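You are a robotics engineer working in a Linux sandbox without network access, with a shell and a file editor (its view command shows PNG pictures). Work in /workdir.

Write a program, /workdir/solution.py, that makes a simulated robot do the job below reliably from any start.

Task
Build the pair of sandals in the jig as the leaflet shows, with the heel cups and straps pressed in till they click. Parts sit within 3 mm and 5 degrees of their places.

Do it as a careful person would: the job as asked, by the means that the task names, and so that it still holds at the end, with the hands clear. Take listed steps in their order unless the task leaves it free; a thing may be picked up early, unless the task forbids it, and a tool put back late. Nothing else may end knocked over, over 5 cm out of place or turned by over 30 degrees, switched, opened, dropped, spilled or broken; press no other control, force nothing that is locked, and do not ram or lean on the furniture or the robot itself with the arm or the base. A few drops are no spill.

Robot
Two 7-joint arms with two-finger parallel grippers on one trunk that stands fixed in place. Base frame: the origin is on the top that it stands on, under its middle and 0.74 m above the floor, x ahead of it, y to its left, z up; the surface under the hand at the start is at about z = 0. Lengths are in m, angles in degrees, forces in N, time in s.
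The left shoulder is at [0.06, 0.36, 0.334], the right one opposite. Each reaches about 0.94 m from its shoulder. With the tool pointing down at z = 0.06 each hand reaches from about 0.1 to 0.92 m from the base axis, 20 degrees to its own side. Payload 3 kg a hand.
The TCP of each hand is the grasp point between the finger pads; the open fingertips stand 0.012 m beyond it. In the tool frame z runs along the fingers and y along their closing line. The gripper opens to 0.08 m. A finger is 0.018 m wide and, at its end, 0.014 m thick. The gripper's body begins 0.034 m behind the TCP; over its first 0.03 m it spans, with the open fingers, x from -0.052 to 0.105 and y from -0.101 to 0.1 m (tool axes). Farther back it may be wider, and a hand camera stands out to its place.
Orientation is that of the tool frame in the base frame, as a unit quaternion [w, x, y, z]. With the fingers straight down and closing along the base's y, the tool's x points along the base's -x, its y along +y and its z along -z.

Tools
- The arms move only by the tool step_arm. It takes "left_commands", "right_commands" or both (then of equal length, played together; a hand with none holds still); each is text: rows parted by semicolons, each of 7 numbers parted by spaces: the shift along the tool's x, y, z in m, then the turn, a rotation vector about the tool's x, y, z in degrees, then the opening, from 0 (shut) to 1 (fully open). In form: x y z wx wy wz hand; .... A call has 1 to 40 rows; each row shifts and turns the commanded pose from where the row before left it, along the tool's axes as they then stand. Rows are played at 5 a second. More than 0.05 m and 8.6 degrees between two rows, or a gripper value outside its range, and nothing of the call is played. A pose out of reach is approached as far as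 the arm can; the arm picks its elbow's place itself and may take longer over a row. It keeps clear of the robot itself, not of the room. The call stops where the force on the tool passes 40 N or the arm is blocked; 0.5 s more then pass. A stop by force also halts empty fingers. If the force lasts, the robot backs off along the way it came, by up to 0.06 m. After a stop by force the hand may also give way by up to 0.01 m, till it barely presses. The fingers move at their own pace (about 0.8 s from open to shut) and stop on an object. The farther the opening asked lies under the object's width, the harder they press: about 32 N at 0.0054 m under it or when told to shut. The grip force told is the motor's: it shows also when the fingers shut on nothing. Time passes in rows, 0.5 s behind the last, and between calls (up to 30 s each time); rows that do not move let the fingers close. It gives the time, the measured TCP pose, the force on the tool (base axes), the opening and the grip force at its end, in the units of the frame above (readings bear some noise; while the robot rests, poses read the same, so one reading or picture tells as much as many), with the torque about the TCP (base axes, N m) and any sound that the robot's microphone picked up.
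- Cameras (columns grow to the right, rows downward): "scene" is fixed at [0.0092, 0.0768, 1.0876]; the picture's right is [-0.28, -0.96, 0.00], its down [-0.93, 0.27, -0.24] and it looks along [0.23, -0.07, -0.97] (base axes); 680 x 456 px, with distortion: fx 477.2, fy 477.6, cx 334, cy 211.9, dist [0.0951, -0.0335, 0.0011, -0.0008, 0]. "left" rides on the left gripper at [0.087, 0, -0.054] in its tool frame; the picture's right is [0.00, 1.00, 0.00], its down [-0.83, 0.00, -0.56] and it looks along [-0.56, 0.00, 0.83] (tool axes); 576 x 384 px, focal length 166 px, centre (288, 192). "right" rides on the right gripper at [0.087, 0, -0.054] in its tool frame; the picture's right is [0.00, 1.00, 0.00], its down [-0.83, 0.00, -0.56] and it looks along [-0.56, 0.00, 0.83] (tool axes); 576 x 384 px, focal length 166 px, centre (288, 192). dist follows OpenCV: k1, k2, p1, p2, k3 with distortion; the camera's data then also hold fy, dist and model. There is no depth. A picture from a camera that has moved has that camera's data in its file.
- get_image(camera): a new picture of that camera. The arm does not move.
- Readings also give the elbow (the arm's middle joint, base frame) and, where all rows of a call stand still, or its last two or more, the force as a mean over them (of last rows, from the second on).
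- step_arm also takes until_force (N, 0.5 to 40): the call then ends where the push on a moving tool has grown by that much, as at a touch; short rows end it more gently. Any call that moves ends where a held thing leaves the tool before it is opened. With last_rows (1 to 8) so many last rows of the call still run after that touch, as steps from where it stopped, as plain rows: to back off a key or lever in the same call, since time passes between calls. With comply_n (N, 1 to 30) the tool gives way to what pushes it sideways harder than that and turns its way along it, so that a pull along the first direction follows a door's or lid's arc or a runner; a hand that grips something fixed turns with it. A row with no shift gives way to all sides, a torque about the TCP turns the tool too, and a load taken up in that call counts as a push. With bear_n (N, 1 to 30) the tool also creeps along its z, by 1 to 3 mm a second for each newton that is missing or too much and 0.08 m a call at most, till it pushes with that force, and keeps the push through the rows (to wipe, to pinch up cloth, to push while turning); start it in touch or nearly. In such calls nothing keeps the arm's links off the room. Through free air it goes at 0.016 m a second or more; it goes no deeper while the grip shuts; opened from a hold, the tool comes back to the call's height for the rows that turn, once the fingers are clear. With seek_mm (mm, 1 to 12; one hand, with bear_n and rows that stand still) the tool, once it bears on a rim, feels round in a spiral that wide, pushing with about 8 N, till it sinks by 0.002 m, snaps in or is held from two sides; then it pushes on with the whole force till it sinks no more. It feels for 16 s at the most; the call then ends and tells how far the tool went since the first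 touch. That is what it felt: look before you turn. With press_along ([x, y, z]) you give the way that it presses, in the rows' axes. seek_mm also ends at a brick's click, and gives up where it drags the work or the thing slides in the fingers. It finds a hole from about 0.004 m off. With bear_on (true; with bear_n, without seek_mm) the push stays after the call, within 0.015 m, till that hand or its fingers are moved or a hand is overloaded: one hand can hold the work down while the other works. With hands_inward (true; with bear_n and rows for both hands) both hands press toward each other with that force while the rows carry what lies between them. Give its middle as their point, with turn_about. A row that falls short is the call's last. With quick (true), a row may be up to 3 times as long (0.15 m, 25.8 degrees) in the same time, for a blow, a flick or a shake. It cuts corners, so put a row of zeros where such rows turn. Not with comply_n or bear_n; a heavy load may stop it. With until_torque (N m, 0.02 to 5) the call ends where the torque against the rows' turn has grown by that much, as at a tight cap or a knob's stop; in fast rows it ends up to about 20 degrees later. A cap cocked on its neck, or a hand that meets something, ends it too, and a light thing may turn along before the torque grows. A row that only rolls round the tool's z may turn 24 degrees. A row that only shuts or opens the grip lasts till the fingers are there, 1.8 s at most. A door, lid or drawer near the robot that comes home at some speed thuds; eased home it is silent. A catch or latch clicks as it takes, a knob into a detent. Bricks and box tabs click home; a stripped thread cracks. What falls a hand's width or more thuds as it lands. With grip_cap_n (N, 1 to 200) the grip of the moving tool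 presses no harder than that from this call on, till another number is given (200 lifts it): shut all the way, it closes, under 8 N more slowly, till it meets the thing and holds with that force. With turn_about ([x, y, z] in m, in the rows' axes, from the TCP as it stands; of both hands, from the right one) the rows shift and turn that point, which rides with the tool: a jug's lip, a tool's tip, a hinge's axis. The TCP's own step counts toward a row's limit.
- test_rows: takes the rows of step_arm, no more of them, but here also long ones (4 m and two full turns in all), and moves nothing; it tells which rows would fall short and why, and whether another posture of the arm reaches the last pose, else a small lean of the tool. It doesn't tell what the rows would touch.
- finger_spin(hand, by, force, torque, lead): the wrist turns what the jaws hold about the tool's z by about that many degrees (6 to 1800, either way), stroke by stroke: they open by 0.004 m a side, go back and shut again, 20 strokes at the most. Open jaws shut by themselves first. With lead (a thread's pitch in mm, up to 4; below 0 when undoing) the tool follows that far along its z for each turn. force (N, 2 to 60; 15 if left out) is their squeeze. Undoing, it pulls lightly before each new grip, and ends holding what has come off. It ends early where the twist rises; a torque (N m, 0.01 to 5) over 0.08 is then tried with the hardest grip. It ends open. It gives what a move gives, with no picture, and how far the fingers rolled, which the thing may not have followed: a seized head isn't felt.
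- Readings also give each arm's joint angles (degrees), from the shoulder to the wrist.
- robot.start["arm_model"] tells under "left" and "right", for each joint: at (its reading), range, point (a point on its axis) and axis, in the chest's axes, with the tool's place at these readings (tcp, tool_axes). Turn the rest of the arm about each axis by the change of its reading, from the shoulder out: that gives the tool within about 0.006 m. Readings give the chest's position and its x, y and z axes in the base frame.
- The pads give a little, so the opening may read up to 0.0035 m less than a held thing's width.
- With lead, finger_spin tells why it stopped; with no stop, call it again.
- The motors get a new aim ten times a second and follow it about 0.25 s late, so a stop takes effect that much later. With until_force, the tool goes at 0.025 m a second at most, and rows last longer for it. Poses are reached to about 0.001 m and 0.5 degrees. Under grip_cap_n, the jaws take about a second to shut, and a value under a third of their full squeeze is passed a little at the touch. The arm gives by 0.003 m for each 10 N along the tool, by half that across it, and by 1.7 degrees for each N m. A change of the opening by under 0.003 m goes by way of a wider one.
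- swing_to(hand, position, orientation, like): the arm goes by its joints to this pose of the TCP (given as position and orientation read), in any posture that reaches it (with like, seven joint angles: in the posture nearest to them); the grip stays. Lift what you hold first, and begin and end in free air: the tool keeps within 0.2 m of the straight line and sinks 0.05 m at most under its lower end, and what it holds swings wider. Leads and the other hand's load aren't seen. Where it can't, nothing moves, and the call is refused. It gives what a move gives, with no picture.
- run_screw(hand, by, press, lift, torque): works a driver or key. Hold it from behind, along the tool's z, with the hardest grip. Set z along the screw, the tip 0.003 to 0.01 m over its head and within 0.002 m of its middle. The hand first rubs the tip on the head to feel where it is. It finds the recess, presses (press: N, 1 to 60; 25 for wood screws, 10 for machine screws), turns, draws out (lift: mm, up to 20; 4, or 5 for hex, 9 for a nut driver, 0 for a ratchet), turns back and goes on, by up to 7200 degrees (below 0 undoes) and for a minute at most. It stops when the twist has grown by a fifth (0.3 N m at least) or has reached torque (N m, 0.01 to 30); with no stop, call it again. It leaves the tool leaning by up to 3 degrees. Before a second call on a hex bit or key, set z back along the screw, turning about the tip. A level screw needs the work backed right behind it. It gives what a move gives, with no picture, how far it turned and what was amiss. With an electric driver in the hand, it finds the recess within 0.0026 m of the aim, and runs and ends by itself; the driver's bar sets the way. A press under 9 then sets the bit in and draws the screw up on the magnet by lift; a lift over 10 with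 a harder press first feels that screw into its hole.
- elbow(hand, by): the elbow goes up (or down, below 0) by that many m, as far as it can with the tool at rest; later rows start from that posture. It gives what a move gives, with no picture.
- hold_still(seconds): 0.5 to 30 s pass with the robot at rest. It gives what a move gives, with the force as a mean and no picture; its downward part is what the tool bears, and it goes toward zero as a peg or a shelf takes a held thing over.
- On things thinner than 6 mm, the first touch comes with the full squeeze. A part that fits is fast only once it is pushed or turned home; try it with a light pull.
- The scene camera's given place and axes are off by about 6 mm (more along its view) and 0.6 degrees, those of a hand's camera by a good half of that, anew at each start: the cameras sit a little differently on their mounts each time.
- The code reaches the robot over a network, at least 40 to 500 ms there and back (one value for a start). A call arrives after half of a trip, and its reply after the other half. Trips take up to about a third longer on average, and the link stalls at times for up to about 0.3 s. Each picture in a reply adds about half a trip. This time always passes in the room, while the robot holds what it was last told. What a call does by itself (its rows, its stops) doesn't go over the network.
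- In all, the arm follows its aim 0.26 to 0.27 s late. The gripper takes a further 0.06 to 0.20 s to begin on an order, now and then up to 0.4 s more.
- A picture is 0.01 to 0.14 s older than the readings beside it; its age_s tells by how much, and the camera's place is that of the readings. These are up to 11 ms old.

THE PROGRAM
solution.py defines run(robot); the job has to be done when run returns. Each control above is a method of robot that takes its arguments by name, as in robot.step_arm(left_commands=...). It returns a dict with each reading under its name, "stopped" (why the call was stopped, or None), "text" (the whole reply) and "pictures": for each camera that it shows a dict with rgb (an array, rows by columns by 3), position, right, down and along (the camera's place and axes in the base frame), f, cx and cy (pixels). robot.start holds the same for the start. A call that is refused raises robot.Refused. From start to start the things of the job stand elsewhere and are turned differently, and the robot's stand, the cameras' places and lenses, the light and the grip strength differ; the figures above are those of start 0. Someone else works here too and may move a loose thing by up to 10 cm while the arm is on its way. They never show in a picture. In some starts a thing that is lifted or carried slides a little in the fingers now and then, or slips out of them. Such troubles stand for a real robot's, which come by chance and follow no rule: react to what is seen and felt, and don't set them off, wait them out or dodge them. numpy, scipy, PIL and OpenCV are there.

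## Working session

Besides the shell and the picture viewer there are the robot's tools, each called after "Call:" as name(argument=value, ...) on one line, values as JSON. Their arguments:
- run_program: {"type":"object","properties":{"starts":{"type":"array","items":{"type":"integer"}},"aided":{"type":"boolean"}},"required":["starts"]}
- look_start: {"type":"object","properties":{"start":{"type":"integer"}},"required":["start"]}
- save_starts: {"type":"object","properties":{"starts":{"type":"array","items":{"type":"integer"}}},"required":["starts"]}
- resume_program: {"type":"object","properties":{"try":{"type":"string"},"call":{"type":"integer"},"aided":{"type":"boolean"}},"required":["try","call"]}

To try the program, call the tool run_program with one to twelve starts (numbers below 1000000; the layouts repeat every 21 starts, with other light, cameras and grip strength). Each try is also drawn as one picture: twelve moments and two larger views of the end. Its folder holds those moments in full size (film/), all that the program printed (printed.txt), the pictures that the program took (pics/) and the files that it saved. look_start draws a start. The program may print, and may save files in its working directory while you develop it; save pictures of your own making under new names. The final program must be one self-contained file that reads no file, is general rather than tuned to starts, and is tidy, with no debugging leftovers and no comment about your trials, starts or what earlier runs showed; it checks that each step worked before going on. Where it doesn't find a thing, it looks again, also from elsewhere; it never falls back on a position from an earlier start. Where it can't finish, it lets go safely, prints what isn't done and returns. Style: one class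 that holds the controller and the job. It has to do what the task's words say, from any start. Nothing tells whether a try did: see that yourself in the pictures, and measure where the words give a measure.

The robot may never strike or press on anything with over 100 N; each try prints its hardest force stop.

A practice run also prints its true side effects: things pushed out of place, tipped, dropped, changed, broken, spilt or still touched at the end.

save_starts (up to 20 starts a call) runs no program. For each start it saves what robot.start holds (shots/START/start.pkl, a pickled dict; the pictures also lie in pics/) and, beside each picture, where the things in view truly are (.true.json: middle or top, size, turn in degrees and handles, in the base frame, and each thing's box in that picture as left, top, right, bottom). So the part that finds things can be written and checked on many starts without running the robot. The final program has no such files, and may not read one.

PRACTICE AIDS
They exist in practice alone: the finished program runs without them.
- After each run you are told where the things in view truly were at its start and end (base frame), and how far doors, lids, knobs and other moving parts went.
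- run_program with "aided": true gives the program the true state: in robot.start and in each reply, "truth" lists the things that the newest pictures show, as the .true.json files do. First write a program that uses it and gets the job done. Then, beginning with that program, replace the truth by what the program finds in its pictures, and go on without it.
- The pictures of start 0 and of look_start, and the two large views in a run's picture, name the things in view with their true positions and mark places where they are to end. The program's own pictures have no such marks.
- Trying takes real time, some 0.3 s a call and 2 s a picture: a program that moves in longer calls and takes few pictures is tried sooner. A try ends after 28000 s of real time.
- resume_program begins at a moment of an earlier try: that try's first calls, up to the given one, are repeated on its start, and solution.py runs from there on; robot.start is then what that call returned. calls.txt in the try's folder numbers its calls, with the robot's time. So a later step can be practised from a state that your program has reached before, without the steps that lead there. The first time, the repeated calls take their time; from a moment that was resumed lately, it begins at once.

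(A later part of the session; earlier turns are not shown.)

```bash
cd /workdir; cat src/30_motion.py
```

```text
# ---------------------------------------------------------------- the robot and the job

BACK = .035          # how far behind a grasp the open hand starts and ends
LOOSE = .008         # how much wider than a part the fingers must be able to open
HOVER = .018         # how far over its holes or the jig's pins a part is first held
CRUISE = .075        # the height that a hand keeps where it has nothing to do lower down
SHY = .024           # how far the robot keeps its links from one another
HANDOVER = 160       # what passing a part between the hands costs, against an awkward grip or posture


class SandalMaker:
    """The controller of the two arms and their cameras, and the job."""

    def __init__(self, robot):
        self.robot = robot
        self.state = dict(robot.start)
        self.rng = np.random.default_rng(1)
        models = make_models()
        self.aim = {hand: self.tool(hand) for hand in HANDS}
        self.opening = {hand: WIDEST for hand in HANDS}
        self.mount = {hand: np.eye(4) for hand in HANDS}     # how each camera really sits on its hand
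        self.held = {hand: None for hand in HANDS}
        self.rests = {hand: READY for hand in HANDS}
        self.refused = {hand: np.full((1, 7), np.inf) for hand in HANDS}
        self.bench, self.jig, self.jig_model = None, None, jig_model()
        self.parts = [SimpleNamespace(kind=kind, side=side, model=models[kind, side], pose=np.eye(4), known=False,
                                      sure=False, pressed=False, rest=None,
                                      failures=np.zeros(len(models[kind, side].grasps.costs)))
                      for kind in STEPS for side in HANDS]
        self.heard = ''

    # ------------------------------------------------------------ readings

    def tool(self, hand):
        w, x, y, z = self.state[hand + '_orientation']
        pose = shift(*self.state[hand + '_position'])
        pose[:3, :3] = Rotation.from_quat([x, y, z, w]).as_matrix()
        return pose

    def joints(self, hand):
        return np.array(self.state[hand + '_joint angles'], float)

    def width(self, hand):
        return self.state[hand + '_grip_width']

    def take(self, reply):
        """Notes a reply's readings and sounds; what a hand holds moves with it. Returns why it was stopped."""
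        self.state.update(reply)
        self.heard += ' %s' % reply.get('heard', '')
        for hand, part in self.held.items():
            if part:
                part.pose = self.tool(hand) @ part.in_hand
        return reply['stopped']

    # ------------------------------------------------------------ clearances

    def room_gap(self, points):
        return room_distance(apply(inv(self.bench), points))

    def load(self, hand):
        """Points on what the hand holds, in the tool's frame."""
        part = self.held[hand]
        return apply(part.in_hand, part.model.cloud) if part else np.zeros((0, 3))

    def robot_balls(self, hand, alone):
        """The spheres of the fixed parts and the other arm (as it stands or at rest), true and as the robot shuns them."""
        links = forward(OTHER[hand], self.rests[OTHER[hand]] if alone else self.joints(OTHER[hand]))[1]
        return np.vstack([FEET, MAST, np.c_[links, RADII]]), np.vstack([SHY_FEET, MAST, np.c_[links, RADII + SHY]])

    def hand_gap(self, hand, tools, opening, skip=None, load=None, alone=False):
        """The hand's and its load's least distance from everything but its own arm, at each tool pose."""
        tools = np.reshape(tools, (-1, 4, 4))
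        opening = np.broadcast_to(opening, len(tools))
        points = apply(tools, hand_points(opening))
        gaps = self.room_gap(points).min(1)
        clouds = [apply(self.jig, JIG_BALLS[:, :3]), apply(self.bench, RACK_POINTS)] + [
            apply(part.pose, part.model.cloud) for part in self.parts
            if part.known and part is not skip and part is not self.held[hand]]
        if not alone:
            clouds.append(apply(self.tool(OTHER[hand]), hand_points(self.width(OTHER[hand]))))
        small = np.vstack(clouds)
        small = np.c_[small, np.r_[JIG_BALLS[:, 3], np.zeros(len(small) - len(JIG_BALLS))]]
        large, shunned = self.robot_balls(hand, alone)
        balls = np.vstack([small, large])
        gaps = np.minimum(gaps, ball_gaps(apply(tools, hand_balls(opening)), HAND_BALLS[:, 3],
                                          shunned[:, :3], shunned[:, 3]))
        for chunk in np.array_split(np.flatnonzero(gaps > -.002), len(tools) // 40 + 1):
            if len(chunk):
                span = points[chunk].reshape(-1, 3)
                near = balls[box_distance(balls[:, :3], [(span.min(0), span.max(0))]) - balls[:, 3] < .05]
                apart = hand_distance(apply(inv(tools[chunk]), near[:, :3]), opening[chunk]) - near[:, 3]
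                gaps[chunk] = np.minimum(gaps[chunk], apart.min(1, initial=1))
        if load is not None and len(load):
            carried = apply(tools, load)
            apart = cKDTree(small[:, :3]).query(carried, distance_upper_bound=.04)[0] - .003
            gaps = np.minimum(gaps, np.minimum(apart, self.room_gap(carried)).min(1))
            gaps = np.minimum(gaps, ball_gaps(carried[:, ::4], np.zeros(len(load[::4])), large[:, :3], large[:, 3]))
        return gaps

    def arm_gap(self, hand, joints, alone=False):
        """The links' least distance from the robot itself and from the room, in each posture."""
        tools, middles = forward(hand, joints)
        shunned = self.robot_balls(hand, alone)[1]
        free, outer, inner, upper = LINK_OF >= 2, LINK_OF >= 4, LINK_OF <= 1, LINK_OF <= 3
        gaps = [ball_gaps(middles[:, free], RADII[free], shunned[:, :3], shunned[:, 3]),
                ball_gaps(middles[:, outer], RADII[outer], middles[:, inner], RADII[inner] + SHY),
                ball_gaps(apply(tools, HAND_BALLS[:, :3]), HAND_BALLS[:, 3], middles[:, upper], RADII[upper] + SHY),
                (np.minimum(self.room_gap(middles[:, free]), middles[:, free, 2] - .055) - RADII[free]).min(1)]
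        if not alone:
            local = apply(inv(self.tool(OTHER[hand])), middles[:, free])
            gaps.append((hand_distance(local, self.width(OTHER[hand])) - RADII[free] - SHY).min(1))
        return np.min(gaps, 0)

    def lowest(self, hand, tools):
        return apply(tools, np.vstack([hand_points(self.width(hand)), self.load(hand)]))[..., 2].min(-1)

    def clearance(self, hand, joints):
        return np.minimum(self.arm_gap(hand, joints),
                          self.hand_gap(hand, forward(hand, joints)[0], self.width(hand), load=self.load(hand)))

    def postures(self, hand, tools, start=None, alone=False):
        """The best posture for each tool pose, and its cost (infinite where there is none)."""
        tools = np.reshape(tools, (-1, 4, 4))
        start = self.joints(hand) if start is None else start
        index, joints = inverse(hand, tools)
        best, costs = np.zeros((len(tools), 7)), np.full(len(tools), np.inf)
        if len(index):
            apart = self.arm_gap(hand, joints, alone)
            spare = np.minimum(joints - LIMITS[:, 0], LIMITS[:, 1] - joints)
            cost = (.25 * np.abs(joints - start).max(1) + np.abs(joints - READY) @ [.06, .06, .12, 0, .12, .04, .03]
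                    + 2000 * np.maximum(.03 - apart, 0) + np.maximum(10 - spare, 0).sum(1) * 2
                    + .5 * np.maximum(np.abs(joints[:, 4]) - 90, 0))
            cost[(apart < .006) | (np.abs(joints[:, None] - self.refused[hand]).max(2).min(1) < 8)] = np.inf
            order = np.argsort(-cost)
            best[index[order]], costs[index[order]] = joints[order], cost[order]
        return best, costs

    def nearby(self, hand, tool, joints, alone=False):
        """The clear posture for a tool pose that lies next to a given posture, or None."""
        _, found = inverse(hand, tool, joints[6] + np.arange(-30, 30.1, 1.5))
        found = found[np.abs(found - joints).max(1) < 45]
        if not len(found):
            return None
        apart = self.arm_gap(hand, found, alone)
        cost = norm(found - joints, axis=1) + 2000 * np.maximum(.012 - apart, 0)
        return found[cost.argmin()] if apart[cost.argmin()] > .003 else None

    # ------------------------------------------------------------ motion

    def swing(self, hand, tool, like=None):
        """One move by the joints, which ends more exactly than rows do."""
        x, y, z, w = Rotation.from_matrix(tool[:3, :3]).as_quat().tolist()
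        like = self.joints(hand) if like is None else like
        try:
            reply = self.robot.swing_to(hand=hand, position=tool[:3, 3].tolist(), orientation=[w, x, y, z],
                                        like=like.tolist())
        except self.robot.Refused:
            return False
        stopped = self.take(reply)
        self.aim[hand] = self.tool(hand) if stopped else tool
        self.check_hold(hand)
        if stopped or gap(self.tool(hand), tool)[0] > .006:
            raise RuntimeError('the %s arm did not get where it was sent (%s)' % (hand, stopped))
        return True

    def route(self, hand, goal):
        """Postures that lead clear of everything to a goal: straight, over the top, or by two growing trees."""
        start = self.joints(hand)
        ends = np.array([start, goal])
        allowed = np.minimum(self.clearance(hand, ends) - .002, .018)
        floor = np.minimum(self.lowest(hand, forward(hand, ends)[0]) - .004, CRUISE)

        def free(a, b):
            way = np.linspace(a, b, int(np.abs(b - a).max() / 2.5) + 2)
            away = np.maximum(np.abs(way[:, None] - ends).max(2) - 4, 0)
            high = self.lowest(hand, forward(hand, way)[0]) >= np.minimum(floor + .002 * away, CRUISE).min(1)
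            return high.all() and (self.clearance(hand, way) >= np.minimum(allowed + .0006 * away, .018).min(1)).all()

        def shortened(path):
            while len(path) > 1:
                step = next(i for i in range(len(path) - 1, 0, -1) if i == 1 or free(path[0], path[i]))
                path = path[step:]
                yield path[0]

        if free(start, goal):
            return [goal]
        trees = [[[start]], [[goal]]]
        raised = [self.nearby(hand, shift(z=rise) @ forward(hand, end)[0], end) for rise in (.05, .1) for end in ends]
        for attempt in range(260):
            near, far = trees[attempt % 2], trees[1 - attempt % 2]
            if attempt < len(raised) and raised[attempt] is not None:
                wish = raised[attempt]
            else:
                between = start + (goal - start) * self.rng.uniform(-.1, 1.1)
                wish = between + (READY - between) * self.rng.uniform(0, .8) + self.rng.normal(0, 8 + attempt / 8, 7)
            path = min(near, key=lambda branch: norm(branch[-1] - wish))
            step = np.clip(wish, *LIMITS.T) - path[-1]
            new = path[-1] + step * min(1, (50 if attempt % 4 < 2 else 20) / np.abs(step).max(initial=1))
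            if free(path[-1], new):
                near.append(path + [new])
                other = min(far, key=lambda branch: norm(branch[-1] - new))
                if free(new, other[-1]):
                    whole = path + [new] + other[::-1]
                    return list(shortened(whole[::-1] if attempt % 2 else whole))
        return None

    def travel(self, hand, goal, needed=True):
        """Takes the arm to a posture. Returns whether it got there."""
        for longest in np.outer((1, .5, .25), (75, 60, 75, 60, 90, 90, 130)):
            if np.abs(goal - self.joints(hand)).max() < .3:
                return True
            path = self.route(hand, goal)
            if path is None:
                break
            for a, b in zip([self.joints(hand)] + path, path):
                way = np.linspace(a, b, int((np.abs(b - a) / longest).max()) + 2)[1:]
                if not all(self.swing(hand, forward(hand, joints)[0], joints) for joints in way):
                    break
            else:
                return True
        self.refused[hand] = np.vstack([self.refused[hand], goal])
        if needed:
            raise RuntimeError('the %s arm found no way to its goal' % hand)
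        return False

    def rows(self, hand, steps, **options):
        """Plays steps (tool frame) with the fingers as they were last told. Returns why it was stopped."""
        text = ';'.join(' '.join('%.5f' % value for value in (*step[:3], *np.degrees(step[3:]),
                                                              self.opening[hand] / WIDEST)) for step in steps)
        return self.take(self.robot.step_arm(**{hand + '_commands': text}, **options))

    def glide(self, hand, tool, pace=.02, **options):
        """A straight move, at so many metres a row. Returns why it was stopped."""
        start = self.aim[hand]
        whole, (length, angle) = vector_of(inv(start) @ tool), gap(start, tool)
        count = min(40, math.ceil(max(length / pace, angle / 6, 1)))
        way = [start @ nudge(whole * i / count) for i in range(count + 1)]
        stopped = self.rows(hand, [vector_of(inv(a) @ b) for a, b in zip(way, way[1:])], **options)
        self.aim[hand] = tool
        if stopped:
            gone = vector_of(inv(start) @ self.tool(hand))[:3] @ whole[:3] / max(length ** 2, 1e-9)
            self.aim[hand] = start @ nudge(whole * np.clip(gone, -1, 1))
        self.check_hold(hand)
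        return stopped

    def set_fingers(self, hand, opening):
        """Opens the fingers so wide, or shuts them at 0. Returns how wide they then are."""
        self.opening[hand] = min(opening, WIDEST)
        if abs(self.width(hand) - opening) > .001 or not opening:
            self.rows(hand, [np.zeros(6)])
        return self.width(hand)

    def check_hold(self, hand):
        part = self.held[hand]
        if part and self.width(hand) < max(.4 * part.width, part.width - .008):
            self.held[hand], part.known = None, False
            raise RuntimeError('the %s slipped out of the %s hand' % (part.model.kind, hand))

    def choose_rests(self):
        """Gives each arm a resting posture as far out as the room allows."""
        rests = READY + np.array([(out, lean, 0, bend, 0, 0, 0) for out in (-15, 0, 12)
                                  for lean, bend in ((0, 0), (-15, -5))])
        for hand in HANDS:
            gaps = np.minimum(self.arm_gap(hand, rests, True),
                              self.hand_gap(hand, forward(hand, rests)[0], WIDEST, alone=True))
            self.rests[hand] = rests[np.argmax(np.minimum(gaps, .04))]

    def rest(self, hand):
        return np.abs(self.rests[hand] - self.joints(hand)).max() < 3 or self.travel(hand, self.rests[hand], False)

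    def park(self, hand):
        """Takes an arm out of the other's way, and the other first where that one bars the way."""
        if not (self.rest(hand) or self.rest(OTHER[hand]) and self.rest(hand)):
            raise RuntimeError('the %s arm finds no way back' % hand)

    # ------------------------------------------------------------ looking

    def robot_boxes(self):
        """The arms' feet and the hands as boxes that hide what is behind them."""
        return [(np.eye(4), both_sides([((-.09, .29, 0), (.125, .43, .3))]))] + [
            (self.tool(hand), np.delete(hand_boxes(self.width(hand)), (2, 3), 0) + [[-.0007], [.0007]])
            for hand in HANDS]

    def bench_boxes(self, skip=None):
        """The same for the bench, the jig's pins and the soles that are held or lie in the jig."""
        return [(self.bench, BENCH[1:] + [[.0015], [-.0015]]), (self.jig, PINS)] + [
            (part.pose, part.model.boxes) for part in self.in_jig() + list(self.held.values())
            if part and part.kind in SOLES and part is not skip]

    def picture(self, camera):
        view = make_view(self.robot.get_image(camera=camera)['pictures'][camera], self.robot_boxes(), camera)
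        view.pose = view.given @ self.mount.get(camera, np.eye(4))
        return view

    def look(self, hand, points, distance, others=(), steepest=90, flattest=35, margin=.022):
        """Takes a hand's camera to a clear view of some points, unlike the other views, and takes a picture."""
        target, count, draw = points.mean(0), 1200, self.rng.uniform
        still = [boxes for boxes in self.robot_boxes() if gap(boxes[0], self.tool(hand))[0] > 0]
        still += self.bench_boxes()[:2]
        for farthest in (1.4, 1.8, 2.4):
            around, up = draw(0, 2 * np.pi, count), np.radians(draw(flattest, steepest, count))
            toward = -np.c_[np.cos(around) * np.cos(up), np.sin(around) * np.cos(up), np.sin(up)]
            ranges = distance * draw(.9, farthest, count)
            tools = frames(target - toward * ranges[:, None], unit(np.cross(toward, draw(-1, 1, (count, 3)))), toward)
            tools[:, :3, :3] = tools[:, :3, :3] @ Rotation.from_euler('yx', draw((-.25, -.35), (.25, -.1), (count, 2))).as_matrix()
            tools = tools @ inv(LENS)
            costs = 100 * ranges / distance
            for view in others:
                between = np.degrees(np.arccos(np.clip(toward @ unit(target - view.pose[:3, 3]), -1, 1)))
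                costs += 2.5 * np.maximum(np.maximum(55 - between, between - 125), 0)
            keep = np.flatnonzero(self.lowest(hand, tools) > CRUISE)
            keep = keep[np.argsort(costs[keep])[:500]]
            keep = keep[self.hand_gap(hand, tools[keep], self.width(hand), load=self.load(hand)) > margin][:200]
            joints, posture_costs = self.postures(hand, tools[keep])
            costs = costs[keep] + posture_costs + np.where(self.arm_gap(hand, joints) < margin - .015, np.inf, 0)
            best = np.argsort(costs)[:40]
            for i in best:
                trial = SimpleNamespace(pose=tools[keep[i]] @ LENS, focal=166, centre=np.array([288, 192]),
                                        size=np.array([576, 330]), bend=np.zeros(2), blockers=still)
                costs[i] += 250 * hidden(trial, points).mean()
            for i in best[np.argsort(costs[best])[:3]]:
                if np.isfinite(costs[i]) and self.travel(hand, joints[i], needed=False):
                    return self.picture(hand)
        raise RuntimeError('the %s hand finds no place to look from' % hand)
```

```bash
cd /workdir; sed -n 1,300p src/40_job.py
```

```text
    # ------------------------------------------------------------ finding things

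    def find_jig(self):
        """Finds the jig roughly from above, drawing the hands up and aside where they hide it."""
        for _ in range(3):
            for hand in HANDS:
                self.glide(hand, shift(-.05, .03 * SIDE[hand], .05) @ self.aim[hand], .04, until_force=15)
            if self.spot_jig([self.picture('scene')], shift(.4), (.3, .4)):
                self.bench = self.jig
                return
        raise RuntimeError('the jig is not to be seen')

    def spot_jig(self, views, around, extent):
        guesses = search_flat(views, self.jig_model, around, extent, np.arange(-30, 31, 3))
        fit = max((refine(views, self.jig_model, pose, .007, LEVEL) for pose in guesses), key=lambda fit: fit.score)
        self.note('jig', fit.score, vector_of(fit.pose))
        if fit.score > .5:
            self.move_jig(fit.pose)
        return fit.score > .5

    def move_jig(self, pose):
        """Notes where the jig, which stands loose, now is, and with it what lies in it."""
        for part in self.in_jig():
            part.pose = pose @ inv(self.jig) @ part.pose
        self.jig = pose

    def in_jig(self):
        return [part for part in self.parts if part.known and not self.holder(part)
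                and (np.abs((inv(self.jig) @ part.pose)[:2, 3]) < .1).all()]

    def check_jig(self, views):
        """Measures the jig anew in some views. Returns whether it is there."""
        self.uncover(None, views)
        x, y, _, _, _, yaw = vector_of(inv(self.bench) @ self.jig)
        fit = refine(views, self.jig_model, self.bench @ nudge([x, y, 0, 0, 0, yaw]), .005, SLIDING)
        self.note('jig check', fit.score, 'doubt', fit.doubt * 1e3, vector_of(inv(self.jig) @ fit.pose) * 1e3)
        if fit.score > .4:
            self.move_jig(fit.pose)
        return fit.score > .4

    def locate_jig(self, hand):
        """Looks for the jig from above with one hand."""
        self.park(OTHER[hand])
        views = []
        for _ in range(4):
            views = views[-1:] + [self.look(hand, apply(self.jig, self.jig_model.cloud[::8]), .22, views, flattest=60)]
            if len(views) > 1 and (self.check_jig(views) or self.spot_jig(views, self.jig, (.12, .12))):
                return
        raise RuntimeError('the jig is not to be found')

    def calibrate(self):
        """Looks at the jig from all round with each hand, to learn its place and how the cameras sit."""
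        for _ in range(3):
            near, far = [], []
            for hand in HANDS:
                self.park(OTHER[hand])
                for taken in range(5):
                    near.append(self.look(hand, apply(self.jig, self.jig_model.cloud[::8] * (.8, .8, 1)), .2,
                                          near[len(near) - taken:][-3:], flattest=50 if taken else 70))
                    if len(near) == 1 and self.spot_jig(near, self.jig, (.12, .12)):
                        self.bench = self.jig
                far += self.scan(hand)
            jig, mounts, scores = calibrate(near + far, self.jig_model, self.jig, self.mount)
            self.note('calibrated', np.array(scores), vector_of(jig), *(vector_of(mounts[hand]) for hand in HANDS))
            if min(np.median(np.reshape(scores[:len(near)], (2, -1)), 1)) > .6:
                self.bench, self.jig, self.mount = jig, jig, mounts
                return far
        raise RuntimeError('the jig could not be measured')

    def scan(self, hand):
        """Pictures of a hand's half of the bench."""
        area = np.array([(a, b, .03) for a in (-.05, .05) for b in (-.07, .07)])
        return [self.look(hand, apply(self.bench @ shift(x, y * SIDE[hand]), area), .24, flattest=62)
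                for x, y in ((-.19, .08), (-.16, .33), (-.12, .5), (.05, .45), (.04, .22))]

    def survey(self, part):
        """Looks over the whole bench for a part."""
        views = []
        for hand in HANDS if part.pose[1, 3] > 0 else HANDS[::-1]:
            self.park(OTHER[hand])
            views += self.scan(hand)
            if self.search(part, views):
                return

    def uncover(self, part, views):
        """Notes in the views where other things hide a part."""
        for view in views:
            view.covers = covers(view, [other for other in self.parts if other.known and other is not part])
            view.blockers = view.fixed + self.bench_boxes(part)

    def is_taken(self, part, pose):
        """Whether the other part of the same kind is known to be at this place."""
        other, middle = self.part(part.kind, OTHER[part.side]), shift(*part.model.middle)
        return other.known and gap(other.pose @ middle, pose @ middle)[0] < (.04 if part.kind in SOLES else .016)

    def accept(self, part, fit, least):
        """Takes a fit for a part's pose, if it is good enough."""
        self.note('fit', part.side, part.kind, fit.score, 'doubt', fit.doubt * 1e3, 'moved',
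                  apart(part.model, fit.pose, part.pose) * 1e3, part=part, fit=fit)
        if fit.score < least or self.is_taken(part, fit.pose):
            return False
        part.pose = min(twins(part.model, fit.pose), key=lambda pose: gap(pose, part.pose)[1])
        part.known = True
        if self.holder(part):
            part.in_hand = inv(self.tool(self.holder(part))) @ part.pose
        return True

    def follow(self, part, views, spread=None, least=.52):
        """Fits a part to views, starting where it is thought to be. Returns whether it is there."""
        self.uncover(part, views)
        self.views = views
        if spread is None and self.holder(part):
            spread = spread_about(self.tool(self.holder(part)), HELD, part.pose)
        elif spread is None:
            spread = FLAT if part.kind in SOLES else FREE
        if part.kind in SOLES:
            return self.accept(part, fit_sole(views, part.model, part.pose, spread), least)
        return self.accept(part, fit_shaped(views, part.model, part.pose[None], spread), least)

    def search(self, part, views):
        """Searches views for a part, wherever it lies on the bench. Returns whether it was found."""
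        self.uncover(part, views)
        self.views = views
        if part.kind not in SOLES:
            return any(self.accept(part, fit_shaped(nearest(views, spot), part.model, any_way_up(part.model, spot),
                                                    FREE, self.bench), .48)
                       for spot in coloured_spots(views, part.kind, self.bench)[:4] if nearest(views, spot))
        fits, all_round = [], np.arange(0, 360, 6)
        for height, yaws in ((.017, np.arange(-12, 13, 4)), (.02, all_round), (.003, all_round), (.037, all_round)):
            fits += [fit_sole(nearest(views, pose[:3, 3]), part.model, pose, FLAT)
                     for pose in search_flat(views, part.model, self.bench @ shift(z=height), (.25, .56), yaws)
                     if nearest(views, pose[:3, 3]) and not self.is_taken(part, pose)]
            fits.sort(key=lambda fit: -fit.score)
            if fits and self.accept(part, fits[0], .6):
                return True
        return any(self.accept(part, fit_leaning_sole(nearest(views, fit.pose[:3, 3]), part.model, fit.pose, np.zeros(3)), .55)
                   for fit in fits[:3] if nearest(views, fit.pose[:3, 3]))

    def locate(self, part):
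        """Measures a part from near by, and looks for it farther off where it has gone."""
        holder = self.holder(part)
        for _ in range(2):
            if not part.known:
                self.survey(part)
            if not part.known:
                break
            hand = OTHER[holder] if holder else HANDS[int(part.pose[1, 3] < 0)]
            views = [self.picture(holder)] if holder else []
            if not holder:
                self.park(OTHER[hand])
            for _ in range(4):
                views = views[-2:] + [self.look(hand, apply(part.pose, part.model.cloud[::6]), .155, views, flattest=20 if holder else 40)]
                if len(views) > 1:
                    if self.follow(part, views) or self.refit(part, views):
                        return
                    if not holder and self.search(part, views[-2:]):
                        views = views[-1:]
            part.known, holder = False, self.lose(part)
        raise RuntimeError('a %s is not to be found' % part.kind)

    def refit(self, part, views):
        """Fits a part that may have turned far where it is."""
        holder = self.holder(part)
        if part.kind in SOLES:
            about = inv(part.in_hand)[:3, 3] * (1, 1, 0) if holder else np.zeros(3)
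            return self.accept(part, fit_leaning_sole(views, part.model, part.pose, about), .6)
        guesses = any_way_up(part.model, apply(part.pose, part.model.middle[None])[0])
        return self.accept(part, fit_shaped(views, part.model, guesses, FREE, None if holder else self.bench), .6)

    def holder(self, part):
        return next((hand for hand in HANDS if self.held[hand] is part), None)

    def lose(self, part):
        if self.holder(part):
            self.held[self.holder(part)] = None

    # ------------------------------------------------------------ choosing grips

    def seat(self, part):
        """Where a part belongs: soles between the jig's pins, the rest on their footbed."""
        x, y, z = SEATS[part.kind]
        base = self.jig if part.kind in SOLES else self.part('footbed', part.side).pose
        return base @ shift(x, y * SIDE[part.side], z)

    def part(self, kind, side):
        return next(part for part in self.parts if (part.kind, part.side) == (kind, side))

    def way_gap(self, hand, tools, openings, part, alone):
        """The open hand's least clearance on its way in to each tool pose, or out of it."""
        gaps = np.where(tools[:, 2, 2] < .5, np.inf, -1)
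        for back in (0, .012, BACK):
            left = gaps > 0
            if left.any():
                gaps[left] = np.minimum(gaps[left], self.hand_gap(
                    hand, tools[left] @ shift(z=-back), openings[left], part, alone=alone))
        return gaps

    def placings(self, hand, part, grips, widths):
        """For each grip (tool pose in the part's frame), the best way to bring the part home with it."""
        best = SimpleNamespace(costs=np.full(len(grips), np.inf), twins=np.zeros((len(grips), 4, 4)),
                               early=np.zeros(len(grips)), joints=np.zeros((len(grips), 7)))
        for twin in twins(part.model, np.eye(4)):
            tools, untried = self.seat(part) @ twin @ grips, np.arange(len(grips))
            for early in (0, .003, .006, .011) if part.kind in PEGGED else (0, .003, .006):
                gaps = self.way_gap(hand, shift(z=early) @ tools[untried], widths[untried] + LOOSE, part, True)
                clear, gaps, untried = untried[gaps > .001], gaps[gaps > .001], untried[gaps <= .001]
                joints, costs = self.postures(hand, shift(z=ENTRY[part.kind] + HOVER) @ tools[clear], READY, True)
                costs += 4000 * early + 6000 * np.maximum(.004 - gaps, 0) + 40 * (1 + tools[clear, 2, 2])
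                better = costs < best.costs[clear]
                for values, new in zip(vars(best).values(), (costs[better], twin, early, joints[better])):
                    values[clear[better]] = new
        return best

    def next_grips(self, part, grip, opening, costs, margin):
        """The other hand's grips that keep clear of a grip and its way out, the cheapest first."""
        grasps, order = part.model.grasps, np.argsort(costs)[:30]
        order = order[np.isfinite(costs[order])]
        between, gaps = inv(grip) @ grasps.tools[order], np.inf
        for first, second in ((0, 0), (0, .015), (0, BACK), (.015, 0), (BACK, 0)):
            poses = shift(z=first) @ between @ shift(z=-second)
            gaps = np.minimum(gaps, np.minimum(
                hand_distance(apply(poses, hand_points(grasps.openings[order])), opening).min(1),
                hand_distance(apply(inv(poses), hand_points(opening)), grasps.openings[order]).min(1)))
        return order[gaps > margin]

    def plan_pick(self, part):
        """The hand, grasp and posture from which a part best gets home, by way of the other hand if need be."""
        grasps, giver = part.model.grasps, self.holder(part)
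        tools = part.pose @ grasps.tools
        onward = {hand: self.placings(hand, part, grasps.tools, grasps.widths).costs for hand in HANDS}
        plans = []
        for hand in [OTHER[giver]] if giver else HANDS:
            gaps = self.way_gap(hand, tools, grasps.openings, part, not giver)
            clear = np.flatnonzero(gaps > .001)
            joints, costs = self.postures(hand, tools[clear], self.joints(hand), not giver)
            costs += grasps.costs[clear] + 8000 * np.maximum(.005 - gaps[clear], 0) + part.failures[clear]
            plans += [(cost + min(onward[hand][i], 900), hand, i, posture) for cost, i, posture in zip(costs, clear, joints)]
            passed = onward[OTHER[hand]] + grasps.costs
            for k in np.argsort(costs)[:120]:
                if costs[k] + HANDOVER + passed.min() < min(plan[0] for plan in plans):
                    following = self.next_grips(part, grasps.tools[clear[k]], grasps.openings[clear[k]], passed, .0055)
                    plans += [(costs[k] + HANDOVER + passed[j], hand, clear[k], joints[k]) for j in following[:1]]
        for cost, hand, index, posture in sorted(plans, key=lambda plan: plan[0])[:12]:
            before = self.nearby(hand, tools[index] @ shift(z=-BACK), posture, not giver) if cost < np.inf else None
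            if before is not None:
                self.note('pick plan', hand, index, cost, 'onward', onward[hand][index], 'width', grasps.widths[index], 'tool z', tools[index, :3, 2])
                return hand, index, before
        raise RuntimeError('there is no room to grip a %s' % part.kind)

    # ------------------------------------------------------------ handling

    def pick(self, part):
        """Takes a part from the bench or from the other hand."""
        giver, grasps = self.holder(part), part.model.grasps
        hand, index, before = self.plan_pick(part)
        part.failures[index] += 30
        if not giver:
            self.park(OTHER[hand])
        self.travel(hand, before)
        self.set_fingers(hand, grasps.openings[index])
        if not self.follow(part, [self.picture(camera) for camera in (hand, giver) if camera], STEADY, .5):
            part.sure = False
            raise RuntimeError('the %s is not where it was' % part.kind)
        part.sure, tool = False, part.pose @ grasps.tools[index]
        self.align(hand, tool @ shift(z=-.022))
        self.glide(hand, tool, .003, until_force=4)
        if gap(self.tool(hand), tool)[0] > .004:
            raise RuntimeError('the fingers met something on their way to the %s' % part.kind)
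        width = self.set_fingers(hand, 0)
        self.note('gripped', hand, width, grasps.widths[index], vector_of(inv(tool) @ self.tool(hand)), self.state[hand + '_force'])
        if not -.006 < width - grasps.widths[index] < .004:
            raise RuntimeError('the fingers did not shut on the %s as they should' % part.kind)
        part.width, part.in_hand = width, shift(*(inv(self.tool(hand)) @ tool)[:3, 3] * (1, 0, 1)) @ inv(grasps.tools[index])
        if giver:
            self.release(giver)
        self.held[hand] = part
        if not giver:
            part.rest = part.pose
            in_rack = (self.room_gap(apply(part.pose, part.model.tips)) < -.004).any()
            way = part.pose[:3, 2] if in_rack else np.array([0, 0, 1])
            if self.glide(hand, shift(*way * .024) @ self.aim[hand], .004, until_force=15):
                self.release(hand)
                raise RuntimeError('the %s is caught on something' % part.kind)
            self.glide(hand, shift(z=.04) @ self.aim[hand], .01, until_force=15)
        if not self.follow(part, [self.picture(hand)], least=.5):
            self.locate(part)

    def release(self, hand):
        """Opens the fingers a little and draws them back."""
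        self.held[hand] = None
        self.set_fingers(hand, self.width(hand) + LOOSE + .002)
        self.glide(hand, self.aim[hand] @ shift(z=-BACK), .005, until_force=10)

    def align(self, hand, tool):
        """Brings the tool to a pose near by, as exactly as the arm can."""
        wish = tool
        for _ in range(3):
            if not self.swing(hand, wish):
                self.glide(hand, wish, .002, until_force=5)
```

```bash
cd /workdir; sed -n 301,600p src/40_job.py; cat dev/off.py; cat dev/p.sh; cat dev/guard.py
```

```text
            miss = tool[:3, 3] - self.tool(hand)[:3, 3]
            self.note('align', miss * 1e3, gap(tool, self.tool(hand))[1])
            if norm(miss) < .0007:
                return
            wish = shift(*miss * .7) @ wish

    def offer(self, giver, part):
        """Holds a part out so that the other hand can take it with a grip that gets it home."""
        taker, grasps, grip = OTHER[giver], part.model.grasps, inv(part.in_hand)
        costs = grasps.costs + part.failures + self.placings(taker, part, grasps.tools, grasps.widths).costs
        offers, count = [], 1500
        for index in self.next_grips(part, grip, part.width + LOOSE + .002, costs, .003)[:5]:
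            poses = np.tile(np.eye(4), (count, 1, 1))
            poses[:, :3, :3] = Rotation.random(count, random_state=self.rng).as_matrix()
            poses[:, :3, 3] = self.rng.uniform((.2, -.1, .11), (.38, .1, .24), (count, 3))
            tools = {giver: poses @ grip, taker: poses @ grasps.tools[index]}
            lean = sum(np.maximum(tools[hand][:, :3, 2] @ unit(np.array([0, SIDE[hand], .7])), -.8) for hand in HANDS)
            keep = np.argsort(lean)[:150]
            for hand in HANDS:
                keep = keep[self.hand_gap(hand, tools[hand][keep], WIDEST, part, alone=True) > .035][:70]
            (giving, first), (taking, second) = (self.postures(hand, tools[hand][keep], READY, True) for hand in tools)
            between = ball_gaps(forward(giver, giving)[1], RADII, forward(taker, taking)[1], RADII)
            total = (costs[index] + first + second + 200 * poses[keep, 2, 3] + 3000 * np.maximum(.04 - between, 0)
                     + np.where(between < .015, np.inf, 0))
            offers += [offer for offer in zip(total, giving) if offer[0] < np.inf]
        self.note('offers', len(offers), min([offer[0] for offer in offers], default=None))
        if not offers:
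            self.set_down(giver)
            raise RuntimeError('the %s could not be handed over' % part.kind)
        self.park(taker)
        self.travel(giver, min(offers, key=lambda offer: offer[0])[1])
        part.sure = False

    def set_down(self, hand):
        """Puts a sole back where it lay, or a small part on a free spot of the table."""
        part, count = self.held[hand], 400
        self.park(OTHER[hand])
        if part.kind in SOLES:
            tools = (part.rest @ inv(part.in_hand))[None]
        else:
            tools = np.array([turn('z', yaw) @ self.tool(hand) for yaw in self.rng.uniform(0, 360, count)])
            tools[:, :2, 3] = self.rng.uniform((.13, -.3), (.5, .3), (count, 2))
            tools[:, 2, 3] -= self.lowest(hand, tools)
            gaps = self.hand_gap(hand, shift(z=.025) @ tools, WIDEST, load=self.load(hand))
            tools = tools[gaps > min(gaps.max() - .002, .02)]
        joints, costs = self.postures(hand, shift(z=.05) @ tools)
        if not any(self.travel(hand, joints[i], False) for i in np.argsort(costs)[:3] if costs[i] < np.inf):
            raise RuntimeError('there is no room to put the %s down' % part.kind)
        self.glide(hand, shift(z=-.052) @ self.aim[hand], .003, until_force=3)
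        self.release(hand)
        part.sure = False

    # ------------------------------------------------------------ building

    def measure(self, hand, part):
        """Measures a held part and what it is to go on in the same two pictures."""
        views = [self.picture(camera) for camera in HANDS]
        if not (self.follow(part, views) or self.refit(part, views)):
            self.locate(part)
            raise RuntimeError('the %s has moved in the fingers' % part.kind)
        footbed = self.part('footbed', part.side)
        if not (self.check_jig(views) if part.kind in SOLES else self.follow(footbed, views, SEATED, .5)):
            self.locate_jig(OTHER[hand])
            raise RuntimeError('the place for the %s is not where it was' % part.kind)

    def height(self, part):
        return (inv(self.seat(part)) @ part.pose)[2, 3]

    def place(self, hand, part, plan):
        """Lines a held part up over its seat, with the other hand watching, and lowers it in."""
        watcher, entry, twin, early = OTHER[hand], ENTRY[part.kind], plan.twins[0], plan.early[0]

        def tool_at(height):
            return self.seat(part) @ shift(z=height) @ twin @ inv(part.in_hand)

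        self.park(watcher)
        self.travel(hand, plan.joints[0])
        seen = [SimpleNamespace(pose=self.tool(hand) @ LENS)]
        watched = np.vstack([apply(self.seat(part) @ shift(z=up), part.model.cloud[::4]) for up in (.02, entry + HOVER)])
        for attempt in range(3):
            seen.append(self.look(watcher, watched, .16, seen, 55, 20, .035))
            for _ in range(3):
                self.measure(hand, part)
                if self.way_gap(hand, tool_at(early)[None], np.array([part.width + LOOSE]), part, True)[0] < -.001:
                    raise RuntimeError('the %s has turned in the fingers' % part.kind)
                if apart(part.model, part.pose, self.seat(part) @ shift(z=entry + .003)) < .0009:
                    break
                self.align(hand, tool_at(entry + .003))
            if (self.thread if part.kind in PEGGED else self.lower)(hand, part, early):
                break
            self.glide(hand, shift(z=entry + .01 - self.height(part)) @ self.aim[hand], .004, until_force=20)
        else:
            self.set_down(hand)
            raise RuntimeError('the %s does not go in' % part.kind)
        if part.kind in PEGGED and not early:
            self.push(hand, part, (0, 0, -self.height(part) - .004), 15)
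        self.release(hand)
        self.inspect(part, self.seat(part) @ twin)

    def sink(self, hand, part, height, force):
        """Lowers a held part till it meets something. Returns how high over its seat it then is."""
        stopped = self.glide(hand, shift(z=height - self.height(part)) @ self.aim[hand], .002, until_force=force)
        self.note('lowered', stopped, self.height(part) * 1e3, (inv(self.seat(part)) @ part.pose)[:2, 3] * 1e3, self.state[hand + '_force'], self.heard)
        return self.height(part) if stopped else height

    def lower(self, hand, part, early):
        """Lowers a sole or a cushion into its seat, gently at first. Returns whether it can be let go."""
        forces = (4, 8, 12) if part.kind in SOLES else (4,)
        return any(self.sink(hand, part, 0, force) < max(early + .005, .0075) for force in forces)

    def thread(self, hand, part, early):
        """Lowers a part's pegs through the soles, feeling for the holes in each. Returns whether they went in."""
        x, y, _ = SEATS[part.kind]
        probes = {kind: [np.zeros(3), *ring(0, 0, .0014, 0, 6)[[0, 3, 1, 4, 2, 5]]] for kind in SOLES}
        force = 4
        while (height := self.sink(hand, part, early, force)) > early + .0025:
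            kind = 'footbed' if height > PEG - .0025 else 'midsole' if height > PEG - .0095 else 'outsole'
            if not probes[kind]:
                return False
            holes = self.part(kind, part.side).pose @ shift(x, y * SIDE[part.side])
            aside = (holes[:3, 3] + probes[kind].pop(0) - part.pose[:3, 3]) * (1, 1, 0)
            self.glide(hand, shift(z=.002) @ self.aim[hand])
            self.glide(hand, shift(*np.clip(aside, -.003, .003)) @ self.aim[hand], .001, until_force=6)
            force = 7
        return True

    def inspect(self, part, seat):
        """Checks with both cameras that a part that was let go of lies in its seat, or finds how else it lies."""
        views, left_at = [self.picture(camera) for camera in HANDS], part.pose
        part.pose = seat
        part.sure = self.follow(part, views, SEATED, .55 if part.pressed else .65)
        if not part.sure:
            part.pose = left_at
            part.sure = self.follow(part, views, FREE, .65)

    def push(self, hand, part, way, force):
        """Pushes a part home and listens for its click."""
        stopped = self.glide(hand, shift(*way) @ self.aim[hand], .001, until_force=force)
        part.pressed = part.pressed or self.clicks() > part.clicks_before
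        self.note('pushed', stopped, self.height(part) * 1e3, self.state[hand + '_force'], self.heard)

    def clicks(self):
        return self.heard.count('snap') + self.heard.count('click')

    def press(self, part):
        """Presses a part that stands in its holes home, with shut fingers."""
        seat = self.seat(part)
        tools = np.array([seat @ shift(*part.model.top) @ turn('z', yaw) @ DOWN @ shift(z=-TIP)
                          for yaw in range(0, 360, 20)])
        options = []
        for hand in HANDS:
            above = shift(z=self.height(part) + .012) @ tools[self.way_gap(hand, tools, np.zeros(18), part, True) > .002]
            joints, costs = self.postures(hand, above, self.joints(hand), True)
            options += [(cost, hand, posture) for cost, posture in zip(costs, joints) if cost < np.inf]
        if not options:
            raise RuntimeError('there is no room to press the %s' % part.kind)
        _, hand, posture = min(options, key=lambda option: option[0])
        self.set_fingers(hand, 0)
        if self.clearance(hand, posture[None])[0] < .005 or gap(self.tool(hand), forward(hand, posture)[0])[0] > .05:
            self.park(OTHER[hand])
        self.travel(hand, posture)
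        part.sure = False

        def standing():
            return (inv(seat) @ self.tool(hand) @ shift(z=TIP))[2, 3] - part.model.top[2]

        self.glide(hand, shift(z=-standing() - .001) @ self.aim[hand], .002, until_force=3)
        self.note('touched', standing() * 1e3)
        if part.kind in PEGGED:
            self.push(hand, part, (0, 0, -standing() - .004), 15)
            if not part.pressed and standing() < .002:
                self.push(hand, part, (0, 0, -.009), 28)
                part.pressed = part.pressed or standing() < .001
        elif standing() > .0015:
            inward = unit((seat[:3, 3] - part.pose[:3, 3] + .015 * part.pose[:3, 2]) * (1, 1, 0))
            self.push(hand, part, .004 * inward - (0, 0, .003), 7)
        else:
            part.pressed = True
        self.note('standing', standing() * 1e3)
        self.glide(hand, shift(z=.04) @ self.aim[hand], .01)
        self.set_fingers(hand, .05)
        self.inspect(part, seat)

    def is_home(self, part):
        return (part.sure and not self.holder(part) and apart(part.model, part.pose, self.seat(part)) < .003
                and (part.pressed or part.kind in SOLES))

    def is_started(self, part):
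        """Whether all of a part's pegs stand in their holes, or a cushion lies at least partly in its own."""
        if part.kind not in PEGGED:
            return part.kind == 'cushion' and apart(part.model, part.pose, self.seat(part)) < .008
        tips = apply(inv(twins(part.model, self.seat(part))) @ part.pose, part.model.tips) - part.model.tips
        return ((norm(tips[..., :2], axis=-1) < .003) & (tips[..., 2] < PEG - .003)).all(1).any()

    def complete(self, part):
        """Does whatever a part needs next until it is seen to be home."""
        part.clicks_before = self.clicks()
        self.refused = {hand: postures[:1] for hand, postures in self.refused.items()}
        for _ in range(30):
            try:
                holder = self.holder(part)
                plan = holder and self.placings(holder, part, inv(part.in_hand)[None], np.array([part.width]))
                if holder and plan.costs[0] < np.inf:
                    self.place(holder, part, plan)
                elif holder:
                    self.offer(holder, part)
                    self.locate(part)
                    self.pick(part)
                elif not part.sure or not part.known:
                    self.locate(part)
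                    part.sure = True
                elif self.is_home(part):
                    return
                elif self.is_started(part):
                    self.press(part)
                else:
                    self.pick(part)
            except (RuntimeError, self.robot.Refused) as trouble:
                print('Trying again: %s.' % trouble)
                self.back_off()
        raise RuntimeError('the %s %s would not go home' % (part.side, part.kind))

    def back_off(self):
        """Draws the hands out of tight places."""
        for hand in sorted(HANDS, key=lambda hand: self.held[hand] is not None):
            if self.clearance(hand, self.joints(hand)[None])[0] < .01:
                self.aim[hand] = self.tool(hand)
                if self.held[hand]:
                    self.glide(hand, shift(z=.03) @ self.aim[hand], .005, until_force=15)
                else:
                    self.release(hand)

    def prepare(self):
        self.find_jig()
        self.choose_rests()
        for hand in HANDS:
            self.park(hand)
        views = self.calibrate()
        for part in sorted(self.parts, key=lambda part: part.kind == 'heel cup'):
            self.search(part, views)

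    def build(self):
        for kind in STEPS:
            pair = [self.part(kind, side) for side in HANDS]
            if kind not in SOLES and all(part.known for part in pair) and pair[0].pose[1, 3] < pair[1].pose[1, 3]:
                pair[0].side, pair[1].side = HANDS[::-1]
            for part in pair:
                part.sure = part.sure or part.known and kind not in PEGGED
                self.complete(part)
                print('The %s %s is in place.' % (part.side, kind))

    def run(self):
        try:
            self.prepare()
            self.build()
        except (RuntimeError, self.robot.Refused) as trouble:
            print('Stopped: %s.' % trouble)
            print('Not done: %s.' % ', '.join('%s %s' % (part.side, part.kind) for part in self.parts
                                               if self.jig is None or not self.is_home(part)))
        for hand in HANDS if self.jig is not None else ():
            try:
                if self.held[hand]:
                    self.set_down(hand)
                self.park(hand)
            except (RuntimeError, self.robot.Refused) as trouble:
                print('The %s hand is not clear: %s.' % (hand, trouble))


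def run(robot):
    SandalMaker(robot).run()
# offline harness
import sys,glob,pickle,time,os
sys.path.insert(0,'dev')
exec(''.join(open(f).read() for f in sorted(glob.glob('src/*.py'))))
from mont import grid
np.set_printoptions(precision=2,suppress=True,linewidth=170)
def get_models():
    st=max(os.path.getmtime('src/10_things.py'),os.path.getmtime('src/00_head.py'))
    if os.path.exists('/tmp/models.pkl') and os.path.getmtime('/tmp/models.pkl')>st: return pickle.load(open('/tmp/models.pkl','rb'))
    m=make_models(); pickle.dump(m,open('/tmp/models.pkl','wb')); return m
def loadv(f):
    d=pickle.load(open(f,'rb')); v=SimpleNamespace(**d['view']); v.rgb=v.rgb.astype(np.float32); v.masks={}
    if 'covers' not in vars(v): v.covers=np.full(v.rgb.shape[:2],np.inf,np.float32)
    v.d=d; v.name=f.split('/')[-1][:-4]; return v
def loadall(run,pat): return [loadv(f) for f in sorted(glob.glob('%s/%s.pkl'%(run,pat)))]
RUNS=sorted(glob.glob('runs/01[34]_*'))
def draw(v,items,S=3,half=60,centre=None,gamma=.7,text=''):
    if centre is None: centre=apply(items[0][1],items[0][0].middle[None])[0]
    if half: 
        u0=np.clip(np.round(project(v,np.array(centre))).astype(int)-half,0,v.size-2*half); im=v.rgb[u0[1]:u0[1]+2*half,u0[0]:u0[0]+2*half,::-1]
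    else: u0=np.zeros(2); im=v.rgb[...,::-1]
    im=cv2.resize((255*(np.clip(im,0,255)/255.)**gamma).astype(np.uint8),None,fx=S,fy=S,interpolation=cv2.INTER_CUBIC)
    for model,pose in items:
        for q in (outline(v,model,pose)[2]-u0+.5)*S-.5: cv2.circle(im,tuple(np.round(q*16).astype(int)),9,(0,255,0),-1,cv2.LINE_AA,4)
    cv2.putText(im,text,(3,14),0,.45,(0,255,255),1)
    return im
import json
def pic(f,mount=np.zeros(6)):
    d=json.load(open(f[:-4]+'.json')); d['rgb']=cv2.imread(f)[...,::-1].copy()
    v=make_view(d,(),f.split('_')[-1][:-4]); v.pose=v.given@nudge(np.array(mount)); v.name=f.split('/')[-1][:-4]; return v
def load_state(f):
    global make_models
    ms=get_models(); mm=make_models; make_models=lambda: ms
    s=SandalMaker(SimpleNamespace(start=pickle.load(open('shots/0/start.pkl','rb')))); make_models=mm
    keep=pickle.load(open(f,'rb'))
    for p,k in zip(s.parts,keep.pop('parts')):
        k.pop('failures'); vars(p).update(k)
    r=keep.pop('readings',None); vars(s).update(keep)
    if r: s.state.update(r)
    else:
        for h in HANDS: put(s,h,READY)
    s.note=lambda *a,**k: print(*a)
    return s
def put(s,h,q):
    t=forward(h,q)[0]; x,y,z,w=Rotation.from_matrix(t[:3,:3]).as_quat()
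    s.state.update({h+'_joint angles':list(q),h+'_position':list(t[:3,3]),h+'_orientation':[w,x,y,z]}); s.aim[h]=t
def loadf(f):
    d=pickle.load(open(f,'rb')); vs=[]
    for v in d['views']:
        v=SimpleNamespace(**v); v.rgb=v.rgb.astype(np.float32); v.masks={}; v.covers=np.full(v.rgb.shape[:2],np.inf,np.float32); vs.append(v)
    return d,vs
#!/bin/bash
# p.sh run_dir : compact log
grep -v "align\|^  File\|^    [a-z~^_]\|^   *[~^]" /workdir/runs/$1/printed.txt | grep -v "step_arm stopped=stopped in row .*changed by.*heard=None" | sed 's/the force on the tool changed by as much as */F /; s/ fit / /; s/stopped in row/row/; s/  */ /g; s/\[ /[/g; s/snap\( snap\)*$/S/' | cut -c1-${2:-170}


import os as _os, sys as _sys, threading as _th, time as _time, signal as _sig
_inner = run
def run(robot):
    def ring(*a): raise SystemError('WATCHDOG')
    def bark(): print('WATCHDOG hard', flush=True); _os._exit(3)
    try: _sig.signal(_sig.SIGALRM, ring); _sig.alarm(LIMIT_S)
    except ValueError as e: print('no alarm', e)
    t = _th.Timer(LIMIT_S + 40, bark); t.daemon = True; t.start(); t0 = _time.time()
    try: _inner(robot)
    except SystemError as e: print("DEV STOP", e)
    finally: t.cancel(); print('real %.0f s, cpu %.0f s' % (_time.time() - t0, _time.process_time()))
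```

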